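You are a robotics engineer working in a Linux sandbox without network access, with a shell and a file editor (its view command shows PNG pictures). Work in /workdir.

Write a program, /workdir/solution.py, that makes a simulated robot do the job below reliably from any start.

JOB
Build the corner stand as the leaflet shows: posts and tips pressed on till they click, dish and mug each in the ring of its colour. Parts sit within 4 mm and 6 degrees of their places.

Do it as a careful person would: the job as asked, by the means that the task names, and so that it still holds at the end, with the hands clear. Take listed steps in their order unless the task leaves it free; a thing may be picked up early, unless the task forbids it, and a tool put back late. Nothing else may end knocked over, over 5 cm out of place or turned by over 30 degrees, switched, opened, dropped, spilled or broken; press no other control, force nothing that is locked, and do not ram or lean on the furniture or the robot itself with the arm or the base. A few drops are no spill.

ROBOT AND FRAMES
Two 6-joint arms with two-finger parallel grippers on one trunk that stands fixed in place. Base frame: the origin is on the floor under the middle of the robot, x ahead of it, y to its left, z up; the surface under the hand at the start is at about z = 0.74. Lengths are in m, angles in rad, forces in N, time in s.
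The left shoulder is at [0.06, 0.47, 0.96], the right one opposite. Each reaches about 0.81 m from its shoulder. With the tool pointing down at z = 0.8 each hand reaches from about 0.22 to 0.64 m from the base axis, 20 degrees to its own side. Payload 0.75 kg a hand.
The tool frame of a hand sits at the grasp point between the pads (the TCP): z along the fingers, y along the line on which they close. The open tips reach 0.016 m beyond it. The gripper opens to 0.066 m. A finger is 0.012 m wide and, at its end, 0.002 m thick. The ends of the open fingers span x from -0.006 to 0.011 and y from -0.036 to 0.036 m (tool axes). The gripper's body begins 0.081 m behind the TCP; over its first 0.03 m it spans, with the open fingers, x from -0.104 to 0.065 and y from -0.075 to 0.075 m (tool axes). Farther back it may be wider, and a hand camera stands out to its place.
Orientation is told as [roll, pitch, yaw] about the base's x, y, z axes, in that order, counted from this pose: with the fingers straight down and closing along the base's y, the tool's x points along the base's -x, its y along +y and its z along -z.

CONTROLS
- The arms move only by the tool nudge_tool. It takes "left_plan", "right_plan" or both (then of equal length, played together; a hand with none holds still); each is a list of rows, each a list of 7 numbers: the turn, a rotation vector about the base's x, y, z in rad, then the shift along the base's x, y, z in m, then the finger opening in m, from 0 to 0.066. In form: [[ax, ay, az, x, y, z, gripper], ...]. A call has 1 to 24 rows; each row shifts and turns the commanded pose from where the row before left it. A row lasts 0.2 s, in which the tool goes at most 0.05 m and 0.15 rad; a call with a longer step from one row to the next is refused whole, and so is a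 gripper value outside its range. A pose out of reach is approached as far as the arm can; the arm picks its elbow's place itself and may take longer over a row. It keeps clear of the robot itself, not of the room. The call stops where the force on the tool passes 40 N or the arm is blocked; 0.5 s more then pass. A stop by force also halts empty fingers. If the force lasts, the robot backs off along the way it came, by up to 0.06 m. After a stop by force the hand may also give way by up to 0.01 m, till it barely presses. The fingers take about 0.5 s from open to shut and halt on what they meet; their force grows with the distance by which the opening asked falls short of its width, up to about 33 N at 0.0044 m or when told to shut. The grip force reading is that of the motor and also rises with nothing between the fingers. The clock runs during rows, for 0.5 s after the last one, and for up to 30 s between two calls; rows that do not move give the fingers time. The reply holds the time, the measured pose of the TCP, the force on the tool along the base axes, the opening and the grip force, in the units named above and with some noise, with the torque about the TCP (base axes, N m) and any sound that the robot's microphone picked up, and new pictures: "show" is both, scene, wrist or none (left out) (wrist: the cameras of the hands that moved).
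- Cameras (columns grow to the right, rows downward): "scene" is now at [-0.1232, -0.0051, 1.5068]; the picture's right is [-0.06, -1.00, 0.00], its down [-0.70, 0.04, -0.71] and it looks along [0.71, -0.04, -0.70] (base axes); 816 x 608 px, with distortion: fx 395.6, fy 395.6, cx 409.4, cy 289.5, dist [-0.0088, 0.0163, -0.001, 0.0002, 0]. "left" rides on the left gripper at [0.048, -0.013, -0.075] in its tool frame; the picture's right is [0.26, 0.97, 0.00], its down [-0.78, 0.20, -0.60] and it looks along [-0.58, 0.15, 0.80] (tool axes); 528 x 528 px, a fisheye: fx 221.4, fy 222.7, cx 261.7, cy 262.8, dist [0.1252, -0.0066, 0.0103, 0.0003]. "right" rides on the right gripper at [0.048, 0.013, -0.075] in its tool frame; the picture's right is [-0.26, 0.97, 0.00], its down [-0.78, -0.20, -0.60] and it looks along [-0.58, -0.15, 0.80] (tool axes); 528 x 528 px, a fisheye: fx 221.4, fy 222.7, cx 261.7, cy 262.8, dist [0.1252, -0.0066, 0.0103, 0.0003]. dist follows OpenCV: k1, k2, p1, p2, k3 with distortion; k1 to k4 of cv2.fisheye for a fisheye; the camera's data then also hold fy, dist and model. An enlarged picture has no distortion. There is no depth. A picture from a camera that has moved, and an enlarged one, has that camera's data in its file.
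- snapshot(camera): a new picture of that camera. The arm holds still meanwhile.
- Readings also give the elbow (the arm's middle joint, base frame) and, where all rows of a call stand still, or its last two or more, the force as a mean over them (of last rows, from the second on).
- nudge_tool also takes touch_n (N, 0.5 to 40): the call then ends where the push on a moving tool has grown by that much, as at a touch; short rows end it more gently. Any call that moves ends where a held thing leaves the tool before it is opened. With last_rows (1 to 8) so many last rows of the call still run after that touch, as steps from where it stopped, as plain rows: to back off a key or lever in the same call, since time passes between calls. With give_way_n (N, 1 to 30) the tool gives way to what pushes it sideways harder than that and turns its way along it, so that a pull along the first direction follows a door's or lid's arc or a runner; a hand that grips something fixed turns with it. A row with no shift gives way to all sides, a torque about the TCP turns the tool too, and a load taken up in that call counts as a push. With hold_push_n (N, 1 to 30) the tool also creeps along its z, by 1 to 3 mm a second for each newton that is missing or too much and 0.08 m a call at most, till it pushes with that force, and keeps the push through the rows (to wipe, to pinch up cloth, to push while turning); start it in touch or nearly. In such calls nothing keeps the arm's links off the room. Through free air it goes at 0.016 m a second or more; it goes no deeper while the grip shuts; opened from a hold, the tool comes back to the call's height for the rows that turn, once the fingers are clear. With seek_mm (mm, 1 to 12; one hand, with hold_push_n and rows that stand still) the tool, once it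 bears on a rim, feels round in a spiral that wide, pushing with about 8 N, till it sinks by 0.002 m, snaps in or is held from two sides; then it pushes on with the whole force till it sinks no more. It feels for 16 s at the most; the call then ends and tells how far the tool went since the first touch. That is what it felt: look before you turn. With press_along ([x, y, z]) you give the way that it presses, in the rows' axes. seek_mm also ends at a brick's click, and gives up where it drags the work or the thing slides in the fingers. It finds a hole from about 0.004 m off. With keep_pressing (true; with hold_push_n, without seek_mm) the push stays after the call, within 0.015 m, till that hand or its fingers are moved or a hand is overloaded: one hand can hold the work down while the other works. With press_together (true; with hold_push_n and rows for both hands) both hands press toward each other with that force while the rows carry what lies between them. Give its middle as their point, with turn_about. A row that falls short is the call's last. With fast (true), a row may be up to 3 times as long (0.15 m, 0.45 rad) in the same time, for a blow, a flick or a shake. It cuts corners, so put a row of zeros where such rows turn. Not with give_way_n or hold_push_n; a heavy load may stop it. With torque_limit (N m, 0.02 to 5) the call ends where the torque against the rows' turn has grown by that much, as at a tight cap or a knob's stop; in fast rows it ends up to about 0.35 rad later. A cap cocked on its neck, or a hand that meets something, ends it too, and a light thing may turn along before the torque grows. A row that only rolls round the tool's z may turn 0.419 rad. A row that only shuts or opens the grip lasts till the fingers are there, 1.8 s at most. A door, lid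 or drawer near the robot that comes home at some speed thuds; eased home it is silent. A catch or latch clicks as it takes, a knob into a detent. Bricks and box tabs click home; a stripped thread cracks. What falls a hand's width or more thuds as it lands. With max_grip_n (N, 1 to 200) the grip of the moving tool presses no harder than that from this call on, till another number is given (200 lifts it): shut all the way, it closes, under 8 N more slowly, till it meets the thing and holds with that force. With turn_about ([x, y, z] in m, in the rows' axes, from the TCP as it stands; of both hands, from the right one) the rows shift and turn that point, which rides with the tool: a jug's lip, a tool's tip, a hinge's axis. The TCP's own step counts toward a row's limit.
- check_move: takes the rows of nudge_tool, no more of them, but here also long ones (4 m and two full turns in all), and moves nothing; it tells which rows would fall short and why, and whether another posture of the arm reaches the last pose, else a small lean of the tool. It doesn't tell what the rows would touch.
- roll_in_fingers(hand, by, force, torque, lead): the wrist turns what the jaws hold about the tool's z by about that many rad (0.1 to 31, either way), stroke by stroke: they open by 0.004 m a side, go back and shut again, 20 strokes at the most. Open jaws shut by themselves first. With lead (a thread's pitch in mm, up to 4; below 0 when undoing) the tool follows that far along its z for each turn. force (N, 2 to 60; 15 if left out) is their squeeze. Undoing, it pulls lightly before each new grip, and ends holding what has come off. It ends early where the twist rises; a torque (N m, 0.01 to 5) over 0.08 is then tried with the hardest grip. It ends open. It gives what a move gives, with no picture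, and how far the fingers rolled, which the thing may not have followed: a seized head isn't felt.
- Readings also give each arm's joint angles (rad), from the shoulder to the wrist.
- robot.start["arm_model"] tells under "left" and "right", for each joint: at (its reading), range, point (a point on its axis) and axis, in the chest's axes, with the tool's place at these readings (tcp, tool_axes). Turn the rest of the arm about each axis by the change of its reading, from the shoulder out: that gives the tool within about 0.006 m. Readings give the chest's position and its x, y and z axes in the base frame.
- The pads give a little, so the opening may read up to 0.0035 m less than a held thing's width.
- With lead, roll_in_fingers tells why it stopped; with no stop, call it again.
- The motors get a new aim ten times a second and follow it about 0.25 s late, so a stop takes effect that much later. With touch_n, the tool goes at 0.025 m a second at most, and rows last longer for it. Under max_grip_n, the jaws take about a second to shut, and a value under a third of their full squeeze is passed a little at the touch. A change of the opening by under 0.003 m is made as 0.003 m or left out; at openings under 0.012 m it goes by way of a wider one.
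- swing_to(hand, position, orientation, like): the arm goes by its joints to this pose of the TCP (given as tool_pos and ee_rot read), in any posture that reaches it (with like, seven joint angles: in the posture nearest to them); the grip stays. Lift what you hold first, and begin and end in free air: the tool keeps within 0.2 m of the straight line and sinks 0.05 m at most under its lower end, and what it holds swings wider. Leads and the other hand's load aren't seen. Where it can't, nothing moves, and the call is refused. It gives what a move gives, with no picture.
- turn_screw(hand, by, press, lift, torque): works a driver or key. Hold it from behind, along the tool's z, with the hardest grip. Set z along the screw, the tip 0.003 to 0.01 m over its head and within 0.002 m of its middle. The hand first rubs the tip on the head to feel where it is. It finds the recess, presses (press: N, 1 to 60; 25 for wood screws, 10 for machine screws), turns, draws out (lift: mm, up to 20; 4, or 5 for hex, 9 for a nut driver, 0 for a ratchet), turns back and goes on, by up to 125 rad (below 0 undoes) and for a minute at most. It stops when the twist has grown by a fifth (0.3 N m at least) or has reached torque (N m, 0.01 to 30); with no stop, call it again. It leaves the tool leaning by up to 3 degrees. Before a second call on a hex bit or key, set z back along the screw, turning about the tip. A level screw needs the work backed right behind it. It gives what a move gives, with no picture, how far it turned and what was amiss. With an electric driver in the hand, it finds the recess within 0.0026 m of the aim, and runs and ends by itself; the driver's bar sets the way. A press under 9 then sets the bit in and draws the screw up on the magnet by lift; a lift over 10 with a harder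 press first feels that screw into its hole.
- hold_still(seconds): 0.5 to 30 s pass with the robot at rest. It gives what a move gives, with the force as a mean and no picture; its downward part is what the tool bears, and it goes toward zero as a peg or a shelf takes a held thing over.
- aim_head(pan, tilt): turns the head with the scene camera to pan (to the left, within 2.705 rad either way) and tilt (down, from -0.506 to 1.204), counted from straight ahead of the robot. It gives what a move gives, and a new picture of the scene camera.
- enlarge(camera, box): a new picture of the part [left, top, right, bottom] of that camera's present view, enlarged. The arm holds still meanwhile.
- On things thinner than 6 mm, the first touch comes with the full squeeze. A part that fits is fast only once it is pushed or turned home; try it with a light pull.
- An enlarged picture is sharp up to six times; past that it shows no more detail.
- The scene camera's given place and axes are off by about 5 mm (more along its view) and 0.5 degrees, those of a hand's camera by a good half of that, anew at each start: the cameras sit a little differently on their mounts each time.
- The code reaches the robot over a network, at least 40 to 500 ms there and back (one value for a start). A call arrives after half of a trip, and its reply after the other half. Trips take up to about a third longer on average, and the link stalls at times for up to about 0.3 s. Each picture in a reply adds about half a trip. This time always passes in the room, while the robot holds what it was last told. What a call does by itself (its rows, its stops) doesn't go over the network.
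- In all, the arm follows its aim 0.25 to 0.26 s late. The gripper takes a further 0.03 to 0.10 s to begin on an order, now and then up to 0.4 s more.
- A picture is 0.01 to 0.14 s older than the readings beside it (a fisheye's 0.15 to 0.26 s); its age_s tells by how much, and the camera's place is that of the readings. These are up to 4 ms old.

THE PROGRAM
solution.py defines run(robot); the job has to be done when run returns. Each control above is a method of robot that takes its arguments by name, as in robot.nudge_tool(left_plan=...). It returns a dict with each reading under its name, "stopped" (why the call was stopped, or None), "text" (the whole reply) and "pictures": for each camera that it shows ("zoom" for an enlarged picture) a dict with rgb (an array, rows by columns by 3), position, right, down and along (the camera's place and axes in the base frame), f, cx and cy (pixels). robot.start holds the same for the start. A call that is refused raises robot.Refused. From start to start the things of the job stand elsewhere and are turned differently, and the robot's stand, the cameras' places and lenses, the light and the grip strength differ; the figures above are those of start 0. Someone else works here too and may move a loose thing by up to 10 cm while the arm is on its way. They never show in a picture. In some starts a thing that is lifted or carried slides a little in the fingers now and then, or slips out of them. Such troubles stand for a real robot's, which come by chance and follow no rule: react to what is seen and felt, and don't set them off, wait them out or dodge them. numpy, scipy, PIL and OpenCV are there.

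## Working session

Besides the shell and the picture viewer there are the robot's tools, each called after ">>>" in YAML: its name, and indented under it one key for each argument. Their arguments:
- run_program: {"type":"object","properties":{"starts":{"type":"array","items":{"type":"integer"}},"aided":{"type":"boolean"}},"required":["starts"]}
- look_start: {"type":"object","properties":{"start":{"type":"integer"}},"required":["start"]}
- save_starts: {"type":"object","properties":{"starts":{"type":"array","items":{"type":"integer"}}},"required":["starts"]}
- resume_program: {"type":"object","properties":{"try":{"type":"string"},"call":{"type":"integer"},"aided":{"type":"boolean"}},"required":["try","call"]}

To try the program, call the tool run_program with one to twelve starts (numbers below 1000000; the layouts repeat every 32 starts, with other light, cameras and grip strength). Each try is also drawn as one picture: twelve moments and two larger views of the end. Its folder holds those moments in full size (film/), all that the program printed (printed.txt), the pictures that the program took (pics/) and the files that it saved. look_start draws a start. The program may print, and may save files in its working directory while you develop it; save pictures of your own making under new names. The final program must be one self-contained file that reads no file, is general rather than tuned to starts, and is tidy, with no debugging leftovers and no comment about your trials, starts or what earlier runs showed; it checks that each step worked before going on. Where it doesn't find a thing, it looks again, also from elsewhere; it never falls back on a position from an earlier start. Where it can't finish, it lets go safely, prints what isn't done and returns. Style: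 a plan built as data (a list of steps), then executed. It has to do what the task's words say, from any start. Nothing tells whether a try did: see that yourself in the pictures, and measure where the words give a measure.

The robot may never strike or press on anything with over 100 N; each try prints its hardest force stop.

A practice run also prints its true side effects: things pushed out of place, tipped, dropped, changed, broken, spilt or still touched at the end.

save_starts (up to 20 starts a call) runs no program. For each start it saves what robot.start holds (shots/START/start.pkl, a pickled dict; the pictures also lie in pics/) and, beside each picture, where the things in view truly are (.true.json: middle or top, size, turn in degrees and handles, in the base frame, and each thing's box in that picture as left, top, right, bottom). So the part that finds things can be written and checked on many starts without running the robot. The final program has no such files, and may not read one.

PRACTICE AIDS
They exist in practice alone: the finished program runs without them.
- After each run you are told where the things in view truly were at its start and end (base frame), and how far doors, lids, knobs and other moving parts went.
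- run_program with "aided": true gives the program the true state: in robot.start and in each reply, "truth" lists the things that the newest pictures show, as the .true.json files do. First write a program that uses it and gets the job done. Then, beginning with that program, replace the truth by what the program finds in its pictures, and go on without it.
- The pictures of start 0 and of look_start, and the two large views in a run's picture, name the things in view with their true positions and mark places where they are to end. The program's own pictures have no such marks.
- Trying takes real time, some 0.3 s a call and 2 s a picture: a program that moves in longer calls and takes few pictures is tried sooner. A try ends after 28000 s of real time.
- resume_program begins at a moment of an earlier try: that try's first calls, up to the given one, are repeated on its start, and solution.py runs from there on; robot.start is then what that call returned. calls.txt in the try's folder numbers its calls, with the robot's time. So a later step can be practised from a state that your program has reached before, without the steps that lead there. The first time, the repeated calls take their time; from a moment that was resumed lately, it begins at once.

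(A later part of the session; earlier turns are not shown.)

```bash
cd /workdir; wc -l src/*.py; ls; ls dev
```

```text
   95 src/a_geom.py
  190 src/b_solids.py
  118 src/c_shapes.py
  313 src/d_vision.py
  239 src/e_arm.py
  340 src/f_scene.py
  250 src/g_routes.py
  423 src/h_job.py
 1968 total
dev
old
pics
runs
shots
solution.py
src
start0
__pycache__
both.sh
brief.sh
build.py
cal1.py
cal2.py
calls.py
cfg.json
core.py
devlib.py
endtruth.py
exp.py
final.py
found10.pk
found13.pk
found15.pk
found18.pk
found2.pk
found21.pk
found25.pk
found3.pk
found30.pk
found31.pk
found4.pk
found7.pk
hover.py
kin.pkl
m1.py
mont.py
patch.py
prof.py
refit.py
runner.py
shapes_dev.py
show.py
stiff.pk
stub.py
sub.py
t1.py
t10.py
t11.py
t12.py
t13.py
t14.py
t15.py
t16.py
t17.py
t18.py
t19.py
t2.py
t20.py
t21.py
t22.py
t23.py
t24.py
t25.py
t26.py
t27.py
t28.py
t29.py
t3.py
t4.py
t5.py
t6.py
t7.py
t8.py
t9.py
tipstats.py
tiptruth.py
tops.py
v8.py
v9.py
```

```bash
cd /workdir; cat src/h_job.py
```

```text
# ----------------------------------------------------------------------------
# Handling the parts
# ----------------------------------------------------------------------------

GRIPPED_FORCES = {"post": np.arange(3, 19, 2.5), "tip": (3, 5.5, 8)}  # a harder push would cock a tip in the fingers
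FUMBLES = 0.0015 * np.array([(0, 0, 0), (0, 0, 0), (1, 0, 0), (-0.5, 0.87, 0), (-0.5, -0.87, 0)])


class Seat(NamedTuple):
    support: Thing
    offset: np.ndarray  # the part's pose in the support's frame
    depth: float
    tight: float

    @property
    def pose(self):
        return self.support.pose @ self.offset

    def misfit(self, part):
        """How far a part's feet are beside and above their places, at most, and how far it leans."""
        offsets = apply(part.pose, feet_of(part)) - apply(self.pose, feet_of(part))
        return norm(offsets[:, :2], axis=1).max(), offsets[:, Z].max(), np.arccos(min(part.pose[2, 2], 1))

    def has_entered(self, part):
        beside, above, _ = self.misfit(part)
        LOG("down", part, self.pose)
        return beside < 0.004 and above < (self.depth + self.tight) / 2 + 0.0015

    def holds(self, part):
        beside, above, lean = self.misfit(part)
        LOG("down", part, self.pose)
        return beside < 0.004 and above < self.depth / 2 and lean < (0.04 if self.tight else 0.06)


def feet_of(part):
    """The points by which a part meets its seat."""
    return np.zeros((1, 3)) if part.kind in ROUND else level(PEGS, 0.0)


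def held_foot(arm):
    """The middle of the held part's feet, in the tool's frame."""
    return apply(inv(arm.pose) @ arm.held.pose, feet_of(arm.held).mean(0))


def resting(frame, height):
    """The nearest upright pose at a height."""
    return pose((*frame[:2, 3], height), swing(frame[:3, Z], UP) @ frame[:3, :3])


class Hands:
    """What the two arms do with a part; each move is aimed and checked with the cameras."""

    def __init__(self, scene):
        self.scene, self.arms = scene, scene.arms

    def terrain(self, arm):
        return Terrain([thing for thing in self.scene.things if thing is not arm.held])

    def travel(self, arm, goal):
        arm.follow(self.terrain(arm).path(arm, goal, arm.gap if arm.held else arm.opening))

    def park(self, arm):
        """Takes an arm out of the way of the other one and of the head's camera."""
        place = np.array([0.3, 0.55 * arm.side, 1.04])
        if norm(arm.pose[:3, 3] - place) > 0.05:
            self.travel(arm, pose(place) @ leaning(arm.heading(place), 0.3))

    def take_turn(self, arm):
        self.park(self.arms[arm is self.arms[0]])

    def view_from(self, arm, spot):
        """Holds an arm's camera over a spot on the table, and looks."""
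        self.take_turn(arm)
        goals = raised(pose((*spot, TABLE_TOP)) @ leaning(arm.heading(np.r_[spot, 0]), 0.15), np.arange(0.19, 0.36, 0.04))
        room = self.terrain(arm).room(arm, arm.joints_for(goals, JOINT_LOW[2]), arm.opening, 0.03)
        self.travel(arm, goals[np.argmax(room > 0.03)] if room.max() > 0.03 else goals[-1])
        return self.scene.look(arm)

    def pick(self, route):
        arm, part = route.arm, route.part
        grasp = inv(part.pose) @ route.tool

        def over(height):
            return raised(part.pose @ grasp, height)

        close = part.middle[Z] + 0.014
        self.take_turn(arm)
        arm.opening = opening_for(route.width)
        self.travel(arm, over(close + 0.05))
        for height in (close, close / 2):
            self.scene.look(arm, part)
            arm.move(over(height), stride=0.015)
        arm.settle(over(close / 2), np.zeros(3), across=0.0015, tries=2)
        arm.move(over(0), stride=0.01)
        arm.settle(over(0), np.zeros(3), across=0.001, tries=3)
        LOG("grasp", arm, part, grasp)
        arm.grip(0.0)
        if not -0.004 < arm.gap - route.width < 0.003 or arm.gap < 0.001:
            raise Trouble(f"the fingers did not close on the {part.kind}")
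        part.pose = pose(-(inv(arm.pose) @ over(0))[Y, 3] * arm.pose[:3, Y]) @ part.pose
        part.holder, arm.held = arm.hand, part
        if part.kind == "post" and not part.lies and 0.003 < part.place[Z] - TABLE_TOP < 0.01:
            self.scene.things.append(Thing("tray pin", pose(part.place)))
        arm.move(raised(arm.pose, 0.025), stride=0.007)

    def let_go(self, arm, support=None):
        """Takes off the pressure, opens the fingers and lifts them clear."""
        part, arm.held = arm.held, None
        part.holder = support
        arm.press(arm.pose, np.zeros(3), [0])
        arm.grip(opening_for(arm.gap))
        arm.move(raised(arm.pose, max(part.middle[Z], 0.02) + 0.015), stride=0.01)

    def put_down(self, arm, frame, fall):
        part = arm.held
        self.travel(arm, arm.bringing(frame, fall + 0.04))
        self.scene.look(arm, part)
        arm.move(arm.bringing(frame, fall + 0.012))
        self.scene.look(arm, part)
        arm.settle(arm.bringing(frame, fall + 0.008), apply(inv(arm.pose), part.centre), across=0.003, angle=0.015)
        arm.move(arm.bringing(frame, fall - 0.002), stride=0.005, free=False)
        part.pose = pose((part.place - frame[:3, 3]) * (1, 1, 0)) @ frame
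        self.let_go(arm)

    def enter(self, arm, seat):
        """Lowers the held part over its peg or into its ring, as far as it goes freely."""
        part = arm.held
        self.travel(arm, arm.bringing(seat.pose, seat.depth + 0.035))
        self.scene.look(arm, part, seat.support)
        for fumble in pose(FUMBLES):
            for height in (0.014, 0.007):
                arm.move(arm.bringing(seat.pose, seat.depth + height), stride=0.01)
                self.scene.look(arm, part, seat.support)
            goal, foot = fumble @ arm.bringing(seat.pose, seat.tight), held_foot(arm)
            arm.settle(raised(goal, seat.depth - seat.tight + 0.004), foot, angle=0.025 if part.kind in ROUND else 0.009, tries=5)
            LOG("hover", arm, part, seat.pose)
            arm.move(pose(apply(goal, foot) - apply(arm.pose, foot)) @ arm.pose, stride=0.005, free=False)
            arm.press(arm.pose, foot, [1.5])
            if not arm.clicked and part.kind != "tip":  # too little of a tip shows once it is down
                self.scene.look(arm, part, seat.support)
            if arm.clicked or seat.has_entered(part):
                return
        raise Trouble(f"the {part.kind} does not go down onto its seat")

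    def press_in_grip(self, arm, seat):
        """Sets the held part straight on its peg, and presses on it."""
        goal, foot = arm.bringing(seat.pose, 0), held_foot(arm)
        arm.press(pose(apply(arm.pose, foot) - apply(goal, foot)) @ goal, foot, GRIPPED_FORCES[arm.held.kind])

    def fit_on(self, arm, seat):
        """Puts the held part on its seat; it then belongs to the seat's support."""
        part, arm.clicked = arm.held, False
        if not seat.tight:
            self.enter(arm, seat)
            self.let_go(arm)
            part.pose = resting(part.pose, seat.pose[2, 3])
            self.scene.look(arm, part, seat.support)
            if not seat.holds(part):
                raise Trouble(f"the {part.kind} does not sit in its place")
            part.pose, part.holder, part.home = resting(part.pose, seat.pose[2, 3]), seat.support, True
            return
        entered = False
        try:
            self.enter(arm, seat)
            entered = True
            if not arm.clicked:
                self.press_in_grip(arm, seat)
        finally:
            if entered or arm.clicked:  # it is never lifted again: it might take a shelf up with it
                part.pose = seat.pose if arm.clicked else resting(part.pose, seat.pose[2, 3] + seat.tight)
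                part.fast, part.home = arm.clicked, arm.clicked and part.kind == "post"  # a tip may click though cocked
                self.let_go(arm, seat.support)

    def press_home(self, part, seat):
        """Presses on a part with the flat side of a finger till it has clicked and stands straight."""
        route = Planner(self.scene, part, seat.pose, leniency=0.5).push()
        if np.isinf(route.cost):
            raise Trouble(f"no arm can press on the {part.kind}")
        arm, top = route.arm, 2 * part.middle
        pad = apply(inv(route.tool) @ seat.pose, top)
        LOG("push", route)

        def over(frame, height):
            return pose(apply(frame, top) + height * UP - route.tool[:3, :3] @ pad, route.tool[:3, :3])

        self.take_turn(arm)
        arm.opening, arm.clicked = 0.0, part.fast
        self.travel(arm, over(seat.pose, 0.03))
        self.scene.look(arm, part, seat.support)
        for _ in range(3):
            if not (part.fast or seat.has_entered(part)):
                part.holder = None
                raise Trouble(f"the {part.kind} is not on its peg")
            arm.move(over(part.pose, 0.008), stride=0.01)
            arm.settle(over(part.pose, 0.006), pad, across=0.0015, tries=2)
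            try:
                arm.move(over(part.pose, 0), stride=0.005, free=False)
                arm.press(over(part.pose, 0), pad, [6])
                arm.press(over(seat.pose, 0), pad, np.arange(8, 37, 4.0), least=32)
                arm.press(arm.pose, pad, [0])
            finally:
                part.fast = arm.clicked
            arm.move(raised(arm.pose, 0.025), stride=0.01)
            part.pose = seat.pose if part.fast else part.pose
            self.scene.look(arm, part, seat.support)
            if part.fast and seat.holds(part):
                break
        if not part.fast:
            raise Trouble(f"the {part.kind} did not click")
        part.pose, part.home = seat.pose, True

    def get_clear(self):
        """Frees and parks both arms; a part that has slipped out of the fingers is forgotten."""
        for arm in self.arms:
            arm.rest()
            if arm.held and arm.gap < 0.001:
                self.scene.things.remove(arm.held)
                arm.held = None
            if not arm.held and arm.opening < 0.01:
                arm.grip(min(arm.gap + 0.015, OPEN))
            self.park(arm)


# ----------------------------------------------------------------------------
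# The job
# ----------------------------------------------------------------------------

class Step(NamedTuple):
    part: str       # what is put on
    support: str    # the part that carries it
    place: tuple    # in the support's frame
    depth: float    # how far it goes down over a peg or into a ring
    tight: float    # how much of that takes a firm push, which ends in a click

    def __str__(self):
        return f"{self.part} on the {self.support}"


def leaflet_plan():
    """The leaflet's steps in order."""
    return [*[Step("post", "base", (*peg, SLAB_TOP), depth=0.012, tight=0.001) for peg in PEGS],
            Step("soap shelf", "base", (0, 0, SLAB_TOP + POST_RISE), depth=0.009, tight=0),
            Step("dish", "soap shelf", (*RING, SHELF_FLOOR), depth=0.006, tight=0),
            *[Step("post", "soap shelf", (*peg, STUD_FOOT), depth=0.012, tight=0.001) for peg in PEGS],
            Step("mug shelf", "soap shelf", (0, 0, STUD_FOOT + POST_RISE), depth=0.009, tight=0),
            *[Step("tip", "mug shelf", (*peg, STUD_FOOT), depth=0.009, tight=0.005) for peg in PEGS],
            Step("mug", "mug shelf", (*RING, SHELF_FLOOR), depth=0.006, tight=0)]


NEAR_VIEWPOINTS, FAR_VIEWPOINTS = np.array([(0.4, 0.27), (0.38, 0.06)]), np.array([(0.58, 0.08), (0.62, 0.32)])
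MOVES_PER_STEP = 14
KEEP_OUT = [turned("room", [(0.09, 0), (0.09, 0.01), (0, 0.01)])]


class Builder:
    """Carries out a plan: again and again it takes up the first step that is not done."""

    def __init__(self, robot, plan):
        self.scene = Scene(robot, [Arm(robot, name) for name in ("left", "right")])
        self.hands, self.arms, self.plan = Hands(self.scene), self.scene.arms, plan
        self.troubles = (Trouble, robot.Refused, np.linalg.LinAlgError)
        self.prepared, self.ghosts, self.set_aside, self.misses = False, (), [], 0

    def look_around(self, viewpoints):
        """Looks from the hands' cameras, which also shows how the arms truly stand."""
        for arm, spot in itertools.product(self.arms, viewpoints):
            self.scene.search(self.hands.view_from(arm, spot * (1, arm.side)))

    def prepare(self):
        for arm in self.arms:
            self.hands.park(arm)
        self.scene.aim_head()
        for arm in self.arms:
            self.scene.calibrate_camera(arm)
        self.scene.survey()
        self.scene.survey(zoom=2 if any(map(self.scene.missing, STOCK)) else 1)
        self.look_around(NEAR_VIEWPOINTS)
        self.scene.floors.append(FLAT)
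        self.prepared = True

    def take_stock(self, zoom=1):
        self.hands.get_clear()
        self.scene.survey(zoom)

    def part_at(self, step):
        """The part that has been put on a step's seat, if any."""
        return next((part for part in self.scene.of_kind(step.part) if part.holder and part.holder.kind == step.support
                     and norm(apply(part.holder.pose, step.place) - part.place) < 0.01), None)

    def to_do(self):
        return [step for step in self.plan if not ((part := self.part_at(step)) and part.home)]

    def next_step_for(self, kind):
        return next((step for step in self.to_do() if step.part == kind), None)

    def support_of(self, step):
        """The part that carries a step's seat, or a ghost of it in its place if it is not there yet."""
        if earlier := self.next_step_for(step.support):
            return Thing(step.support, self.support_of(earlier).pose @ pose(earlier.place))
        if self.scene.missing(step.support):
            raise Trouble(f"the {step.support} is not to be seen")
        return self.scene.of_kind(step.support)[0]

    def planner(self, part, ghosts=(), leniency=0.0):
        step = self.next_step_for(part.kind)
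        return Planner(self.scene, part, self.support_of(step).pose @ pose(step.place), ghosts, leniency)

    def early_route(self):
        """A route away for a part that the growing stand would hem in."""
        for part in self.scene.loose(*ROUND):
            support = self.support_of(self.next_step_for(part.kind))
            if (support not in self.scene.things and self.set_aside.count(part) < 2
                    and norm((part.centre - support.centre)[:2]) < 2 * support.size):
                planner = self.planner(part, [support], leniency=0.5)
                if planner.hemmed_in() and np.isfinite((route := planner.relayed()).cost):
                    return route
        return None

    def own_route(self, step):
        """The best route of a part to a step's seat; parts that stand round the dish go first."""
        seat = apply(self.support_of(step).pose, step.place)
        parts = self.scene.loose(step.part)
        parts = [part for part in parts if norm(part.place - seat) < 0.02] or parts
        for leniency in (0.0, 0.8):
            planners = [self.planner(part, leniency=leniency) for part in parts]
            routes = [planner.straight() for planner in planners]
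            if cheapest(routes).cost > RELAY_COST + 3:
                routes += [planner.relayed() for planner in planners]
            best = min(routes, key=lambda route: route.cost + sum(25 * norm(route.part.place - dish.place)
                                                                  for dish in self.scene.loose("dish")))
            if np.isfinite(best.cost):
                return best
        return None

    def clearing_route(self, step):
        """A route away for the nearest part that may be in the way of a step's own."""
        pairs = [(norm(other.centre - part.centre), part, other) for part in self.scene.loose(step.part)
                 for other in self.scene.loose(*ROUND) if other is not part]
        for distance, part, other in sorted(pairs, key=lambda pair: pair[0]):
            if distance < 0.06 + part.size + other.size:
                route = self.planner(other, [Thing("keep out", pose(part.centre), KEEP_OUT)], leniency=0.5).relayed()
                if np.isfinite(route.cost):
                    return route
        return None

    def fetch(self, step):
        """Picks up the part that is to move next."""
        for look_again in (lambda: self.take_stock(zoom=2), lambda: self.look_around(NEAR_VIEWPOINTS),
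                           lambda: self.look_around(FAR_VIEWPOINTS)):
            if not self.scene.loose(step.part) or self.scene.missing("base"):
                look_again()
        if not self.scene.loose(step.part):
            raise Trouble(f"no loose {step.part} is to be seen")
        route = self.early_route() or self.own_route(step) or self.clearing_route(step)
        if not route:
            for part in self.scene.loose(step.part):
                self.scene.doubt(part)
            raise Trouble(f"no arm can take a {step.part} to its seat")
        LOG("route", step, route)
        self.hands.pick(route)
        self.ghosts, self.misses = route.ghosts, 0
        self.set_aside += [route.part] * bool(route.ghosts)

    def deliver(self, arm, step):
        """Takes the held part to its seat, or to a stop: on its way there, out of the way, or to be gripped anew."""
        to_seat = step is not None and arm.held.kind == step.part and not self.ghosts and self.misses < 3
        self.misses += 1
        frame, fall = self.planner(arm.held, self.ghosts).place(arm, to_seat)
        LOG("deliver", arm, frame, fall is None)
        if fall is None:
            support = self.support_of(step)
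            self.hands.fit_on(arm, Seat(support, inv(support.pose) @ frame, step.depth, step.tight))
        else:
            self.hands.put_down(arm, frame, fall)

    def holding_arm(self):
        return next((arm for arm in self.arms if arm.held), None)

    def carry_out(self, step):
        """Makes one move toward a step; after the last step it looks at the whole once more."""
        if not self.prepared:
            self.prepare()
        if not self.part_at(step):
            if not self.holding_arm():
                self.fetch(step)
            self.deliver(self.holding_arm(), step)
        if (part := self.part_at(step)) and not part.home:
            self.hands.press_home(part, Seat(part.holder, pose(step.place), step.depth, step.tight))
        if not self.to_do():
            self.take_stock()

    def attempt(self, action, *arguments):
        """Does an action, and tells whether it went without trouble."""
        try:
            action(*arguments)
        except self.troubles as trouble:
            print(f"Trouble: {trouble}")
            return False
        return True

    def build(self):
        moves = collections.Counter()
        while (to_do := self.to_do()) and moves[to_do[0]] < MOVES_PER_STEP:
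            LOG("state", self)
            moves[to_do[0]] += 1
            if self.attempt(self.carry_out, to_do[0]):
                for arm in self.arms:
                    arm.bad_postures.clear()
            else:
                for arm in self.arms:
                    arm.bad_postures.append(arm.joints)
                self.attempt(self.take_stock)
        for _ in range(3):
            if self.holding_arm():
                self.attempt(self.deliver, self.holding_arm(), None)
            self.attempt(self.hands.get_clear)
        print("Not done: " + ", ".join(map(str, to_do)) if to_do else "The stand is built.")


def run(robot):
    Builder(robot, leaflet_plan()).build()
```

```bash
cd /workdir; cat src/f_scene.py
```

```text
# ----------------------------------------------------------------------------
# What is where
# ----------------------------------------------------------------------------

REACH_LOW, REACH_HIGH = np.array([0.17, -0.7]), np.array([0.87, 0.85])
CAMERA_DOUBT = spread(0.005, 0.01)
LOOK_ALIKES = [("tray",), ("leaflet",), FLAT, ("post",), ("mug",), ("dish",), ("tip",)]
SEEN = 0.35  # the least likeness of a thing that is taken to be there


def attitudes_of(kind):
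    """Lists of the ways in which a thing may rest, the usual ones first."""
    if kind == "tray":
        return [upright(kind, 60)[:30]]
    if kind == "leaflet":
        return [about(Z, np.linspace(-0.4, 0.4, 11))]
    if kind not in ROUND:
        return [upright(kind, 40)]
    if kind == "tip":
        return [[pose(), *lying(kind, 12)]]
    return [[pose()]] + ([lying(kind, 32)] if kind in LYING_RADIUS else [])


def sliding(thing, shift):
    """The covariance of a thing that may have slid on what it rests on; a lying post may have an end on something."""
    rise = shift / 2 if thing.kind == "post" and thing.lies else 1e-5
    return spread(shift, rise / thing.size, rise, shift / thing.size)


def spun(thing, rotation):
    """A thing's pose after a turn about its middle."""
    return pose(thing.centre, turn(rotation)) @ pose(-thing.centre) @ thing.pose


def overlapping(low, high, count):
    """Some spans that overlap and together reach from low to high."""
    marks = np.linspace(low, high, 2 * count + 2)
    return zip(marks[0::2], marks[3::2])


def overlaps(thing, others):
    """Whether a thing would stand where one of the others is."""
    spots = thing.centre[:2] + thing.size * DISC
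    spots = spots[heights([thing], spots)[1] >= 0]
    return (heights(others, spots)[0] > thing.corners[:, Z].min() + 0.004).mean() > 0.08


class Scene:
    """The things on the table, as the cameras have seen them."""

    def __init__(self, robot, arms):
        self.robot, self.arms = robot, arms
        self.table = Thing("table", pose((0.4, 0.08, TABLE_TOP)))
        self.things = [self.table]
        self.head = Rig(camera_pose(robot.start["pictures"]["scene"]))
        self.floors = [("table", "tray")]  # the kinds of things on which a round part may rest
        self.doubted = []  # places at which a hand's camera did not show what was expected

    @property
    def bodies(self):
        """The things and the arms."""
        return self.things + [body for arm in self.arms for body in (arm.hand, arm.limbs)]

    def of_kind(self, *kinds):
        return [thing for thing in self.things if thing.kind in kinds]

    def loose(self, *kinds):
        return [thing for thing in self.of_kind(*kinds) if not thing.holder]

    def missing(self, kind):
        return STOCK[kind] - len(self.of_kind(kind))

    def work_area(self):
        """The near right and the far left corner of the part of the table that the arms can reach."""
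        corners = self.table.corners[:, :2]
        return np.maximum(corners.min(0) + 0.01, REACH_LOW), np.minimum(corners.max(0) - 0.01, REACH_HIGH)

    def in_work_area(self, points):
        low, high = self.work_area()
        return ((points[:, :2] > low) & (points[:, :2] < high)).all(1)

    def aim_head(self):
        x, y, z = np.r_[np.mean(self.work_area(), axis=0), TABLE_TOP] - self.head.pose[:3, 3]
        reply = self.robot.aim_head(pan=float(np.arctan2(y, x)), tilt=float(np.arctan2(-z, np.hypot(x, y))))
        self.head.pose = camera_pose(reply["pictures"]["scene"])

    def view(self, arm=None, points=None):
        """A new picture by an arm's camera or else the head's, enlarged round some points if they are given."""
        camera, *carrier = (arm.name, arm.hand, arm.camera.pose) if arm else ("scene", self.head)
        if points is None:
            return View(self.robot.snapshot(camera=camera)["pictures"][camera], *carrier)
        whole = View(self.robot.start["pictures"][camera], *carrier)
        pixels = whole.project(points)
        size = whole.size * np.clip((np.ptp(pixels, axis=0) / whole.size).max() * 1.1, 1 / 6, 0.9)
        corner = np.clip((pixels.min(0) + pixels.max(0) - size) / 2, 0, whole.size - size)
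        reply = self.robot.enlarge(camera=camera, box=[int(side) for side in (*corner, *(corner + size))])
        return View(reply["pictures"]["zoom"], *carrier)

    def calibrate_camera(self, arm):
        """Finds how the camera sits on the hand, from where it shows the open fingertips."""
        pictures = [self.robot.start["pictures"][arm.name], self.robot.snapshot(camera=arm.name)["pictures"][arm.name]]
        views = [View(picture, arm.camera) for picture in pictures]
        fingers = Thing("fingers", pose(), fingertips(OPEN, "finger"))
        things = [fingers, Thing("backdrop", pose(), [box((-5, 5), (-5, 5), (0.3, 0.4), "paper")])]
        start, doubt = arm.camera.pose, spread(0.003, 0.004)
        hunt(views, things, [fingers], arm.camera, doubt)
        fit(views, things, [fingers], {arm.camera: doubt / 4}, (4, 3, 3), {arm.camera: start})
        LOG("camera", arm.name, twist_between(start, arm.camera.pose), likeness(views, things, [fingers]))

    def landmarks(self):
        return [thing for thing in self.of_kind(*STOCK) if thing.kind != "leaflet" and not thing.in_hand]

    def refine(self, views, head_doubt):
        """Lays all known things on the head's pictures, and so finds how the head truly stands."""
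        landmarks = self.landmarks()
        fit(views, self.bodies, landmarks,
            {self.head: head_doubt, **{thing: sliding(thing, 0.01) for thing in landmarks if not thing.holder}})

    def survey(self, zoom=1):
        """Checks from the head that every thing is where it was, and looks for those that are not."""
        tiles = itertools.product(*map(overlapping, *self.work_area(), (zoom, 4 * zoom)))
        views = [self.view(), *[self.view(points=level(list(itertools.product(*tile)), TABLE_TOP)) for tile in tiles]]
        if self.landmarks():
            self.follow_stand(views)
            self.refine(views, CAMERA_DOUBT / 25)
        for thing in filter(self.is_free, self.landmarks()):
            quality, share = self.sighting(views, thing)
            LOG("recheck", thing, quality, share)
            if quality < (1.3 * SEEN if thing.kind == "tray" else SEEN / 2) and share > 0.4:
                self.things.remove(thing)
        self.search(views)

    def follow_stand(self, views):
        """Finds the stand again, with all that is on it, if it has been moved."""
        for base in self.of_kind("base"):
            parts = [thing for thing in self.things if thing.moves_with(base)]
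            before, best = base.pose, likeness(views, self.bodies, parts)[0]
            if best < SEEN:
                for shift in (0.05, 0.015):
                    hunt(views[:1], self.bodies, parts, base, spread(shift, 1e-4, 1e-4, 4 * shift))
                if likeness(views, self.bodies, parts)[0] < best:
                    move_body(base, twist_between(base.pose, before), self.things)

    def sighting(self, views, thing):
        """The likeness of a thing to these views, and the share of its outline that nothing hides."""
        bodies = self.bodies + [thing] * (thing not in self.things)
        quality, count = likeness(views, bodies, [thing])
        quality *= colouring(max(views, key=lambda view: view.detail(thing.centre)), bodies, thing)
        return quality, count / (likeness(views, [self.table, thing], [thing])[1] + 1)

    def search(self, views):
        """Looks in these views for the things whose places are not known."""
        from_head = views[0].rig is self.head
        for kinds in LOOK_ALIKES if from_head else LOOK_ALIKES[2:]:
            floors = self.floors if kinds[0] in ROUND else [("table",)] if "tray" in kinds else self.floors[:1]
            for attitudes in attitudes_of(kinds[0]):
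                if not any(map(self.missing, kinds)):
                    break

                def guess(scanned):
                    return [thing for floor in floors for thing in self.guesses(kinds, attitudes, self.of_kind(*floor), scanned)]

                shown, guesses = views, guess(views[1:] if from_head and kinds[0] in ROUND else views[:1])
                if from_head and "tip" in kinds and self.arms:
                    shown = self.close_ups(guesses)
                    guesses = guess(shown)
                self.find(kinds, shown, guesses)
                if from_head and kinds[0] in ("tray", "base"):
                    self.refine(views, CAMERA_DOUBT)
                if "tray" in kinds:
                    self.settle_trays()

    def settle_trays(self):
        """Places the table by the trays, and forgets the parts that were taken to rest lower than a tray's floor."""
        trays = self.of_kind("tray")
        if not self.missing("tray"):
            self.table.pose = pose(np.mean([tray.place for tray in trays], axis=0))
        for part in self.loose(*PARTS):
            if self.is_free(part) and overlaps(part, trays):
                self.things.remove(part)

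    def is_free(self, thing):
        """Whether a thing is not clicked fast and carries nothing."""
        return not thing.fast and not any(other.holder is thing for other in self.things)

    def close_ups(self, things):
        views = []
        for thing in things:
            if not any(view.shows(view.project(thing.centre), 60) for view in views):
                views.append(self.view(points=thing.centre[None]))
        return views

    def guesses(self, kinds, attitudes, floors, views):
        """Things at the poses at which a quick scan of the views finds their outline best."""
        kind, count = kinds[0], 2 * sum(map(self.missing, kinds)) + 4
        scanned = [guess for view in views for guess in scan(view, self.bodies, floors, kind, attitudes, self.in_work_area)]
        chosen, places = [], 0
        for score, frame in sorted(scanned, key=lambda guess: -guess[0]):
            thing = Thing(kind, frame)
            near = [other for other in chosen if norm(other.centre - thing.centre) < 0.35 * thing.size + 0.005]
            if places == count or score < SEEN / 2:
                break
            if (len(near) < 4 and all(norm(twist_between(other.pose, frame)[3:]) > 0.7 for other in near)
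                    and (kind not in ROUND or self.in_work_area(thing.corners).all())):
                chosen.append(thing)
                places += not near
        return chosen

    def find(self, kinds, views, guesses):
        """Adds the best matches among some guesses for the missing things of kinds that have the same outline."""
        candidates = [Thing(kind, guess.pose) for guess in guesses for kind in kinds if self.missing(kind)]
        for thing in candidates:
            self.slide_to_fit(views, thing)

        def merit(thing):
            others = self.of_kind("tray") if thing.kind == "tray" else self.of_kind(*PARTS, "leaflet")
            if not self.missing(thing.kind) or overlaps(thing, others):
                return 0
            quality, share = self.sighting(views, thing)
            return quality * min(1, 2 * share) * 0.6 ** self.doubts(thing)

        while candidates:
            merits = {thing: merit(thing) for thing in candidates}
            best = max(merits, key=merits.get)
            LOG("found", best.kind, merits[best], best, False, sorted(merits.values())[::-1])
            if merits[best] < (0.7 * SEEN if best.kind == "tray" else SEEN):
                return
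            self.things.append(best)
            candidates = [thing for thing in candidates if thing is not best and merits[thing] > SEEN / 2]

    def slide_to_fit(self, views, thing, arm=None):
        """Slides a resting thing, or one that an arm holds, to where it fits the views best; gives its likeness there."""
        bodies = self.bodies + [thing] * (thing not in self.things)
        doubt = arm.looseness if arm else functools.partial(sliding, thing)
        hunt(views, bodies, [thing], thing, doubt(0.002 + 0.06 * thing.size), 0.25)
        fit(views, bodies, [thing], {thing: doubt(0.004)}, (5, 3))
        return likeness(views, bodies, [thing])[0]

    def choose_way_round(self, views, part, other_ways, arm=None):
        """Takes a part to be another way round than thought, if that fits the views clearly better."""
        fits = []
        for frame, handicap in [(part.pose, 0.0), *zip(other_ways, itertools.repeat(0.1))]:
            part.pose = frame
            fits.append((self.slide_to_fit(views, part, arm) - handicap, part.pose))
        LOG("ways", np.round([fitted[0] for fitted in fits], 2))
        part.pose = max(fits, key=lambda fitted: fitted[0])[1]

    def doubts(self, thing):
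        return sum(norm(thing.centre - place) < 0.008 for place in self.doubted)

    def doubt(self, thing):
        """Notes that a thing may not be where it was seen; a small one on the table is then looked for anew."""
        self.doubted.append(thing.centre)
        if thing.kind in ROUND and not thing.holder and thing.corners[:, Z].min() < TABLE_TOP + 0.01:
            self.things.remove(thing)

    def look(self, arm, part=None, support=None):
        """Finds from an arm's camera where its hand truly is, and where the things near it are.

        The part is the one that the hand is about to take, holds or has let go. Unless it stands on the table,
        the head's camera looks at it from a second side.
        """
        arm.rest()
        views = [self.view(arm)]
        landmarks = [thing for thing in self.landmarks() if norm(thing.centre - views[0].eye) < 0.35 + thing.size]
        starts = {body: body.pose for body in (self.head, *self.bodies)}
        priors = {arm.hand: arm.doubt(), **{thing: sliding(thing, 0.0015) for thing in landmarks if not thing.holder}}
        hunt(views, self.bodies, landmarks, arm.hand, 2 * arm.doubt())
        if part and (support or part.in_hand or part.lies):
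            views.append(self.view(points=np.vstack([thing.corners for thing in (part, support) if thing])))
            priors[self.head] = CAMERA_DOUBT / 10
            if support and support.holder:
                priors[support] = sliding(support, 0.0005)
            fit(views, self.bodies, [thing for thing in landmarks if thing is not part], priors, (6,), starts)
        if part:
            priors[part] = self.hunt_held(views, arm) if part.in_hand else self.hunt_resting(views, part, support)
        subjects = landmarks + [part] * (part not in (None, *landmarks))
        doubts = fit(views, self.bodies, subjects, priors,
                     starts={body: frame for body, frame in starts.items() if body is not part})
        LOG("look", self, arm, part, views, subjects, starts,
            (likeness(views[:1], self.bodies, landmarks)[0], likeness(views, self.bodies, [part])[0] if part else 1))
        unseen = self.unseen(views, landmarks, part, support)
        # What is only seen in passing keeps the place that the head found for it.
        updated = [] if unseen else [arm.hand, part, support and support.root]
        for body, frame in starts.items():
            if body is self.head or not any(body.moves_with(other) for other in updated):
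                body.pose = frame
        if unseen:
            raise Trouble(f"the {arm.name} camera does not show the {unseen} where expected")
        arm.learn(doubts[arm.hand] + spread(0.0004, 0.002))
        if part and part.pose[:3, Z] @ starts[part][:3, Z] < 0.9:
            raise Trouble(f"the {part.kind} is another way round")
        return views

    def hunt_held(self, views, arm):
        """Finds a held part again if it has slid in the fingers, and gives the covariance of its pose."""
        part, slide = arm.held, 0.001
        for reach in (0.003, 0.01):
            expected, before = part.pose, likeness(views, self.bodies, [part])[0]
            if reach > 0.003 and before > SEEN:
                break
            hunt(views, self.bodies, [part], part, arm.looseness(reach))
            if likeness(views, self.bodies, [part])[0] > before + 0.15:
                slide = 0.003
            else:
                part.pose = expected
        if part.kind == "tip" and likeness(views, self.bodies, [part])[0] < 0.6:
            self.choose_way_round(views, part, [spun(part, k * np.pi / 2 * arm.pose[:3, Y]) for k in (1, 2, 3)], arm)
        return arm.looseness(slide)

    def hunt_resting(self, views, part, support):
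        """Finds a resting part, and which way round a lying one is; gives the covariance of its pose."""
        doubt = spread(0.002, 0.03) if support else sliding(part, 0.004)
        hunt(views, self.bodies, [part], part, doubt)
        if part.kind == "tip" and not support:
            floor = part.centre - (LYING_RADIUS["tip"] if part.lies else part.middle[Z]) * UP
            self.choose_way_round(views, part, pose(floor) @ attitudes_of("tip")[0])
        elif part.lies:
            self.choose_way_round(views, part, [spun(part, np.pi * UP)])
        return doubt

    def unseen(self, views, landmarks, part, support):
        """Names what the views ought to show and do not; away from the table the other parts do not matter."""
        quality, count = likeness(views[:1], self.bodies, [thing for thing in landmarks
                                                           if not support or thing.root is support.root])
        if quality < SEEN and (count > 40 or not support):
            return "things near it"
        others = [thing for thing in landmarks if not (support or thing.holder or self.doubts(thing))]
        for thing in filter(None, [part, support, *others]):
            quality, count = likeness(views, self.bodies, [thing])
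            if thing is part:
                gone = quality < (SEEN / 2 if support or part.in_hand else SEEN)
            else:
                gone = count > 40 and quality < (SEEN if thing is support else SEEN / 4)
            if gone:
                self.doubt(thing)
                return thing.kind
        return None
```

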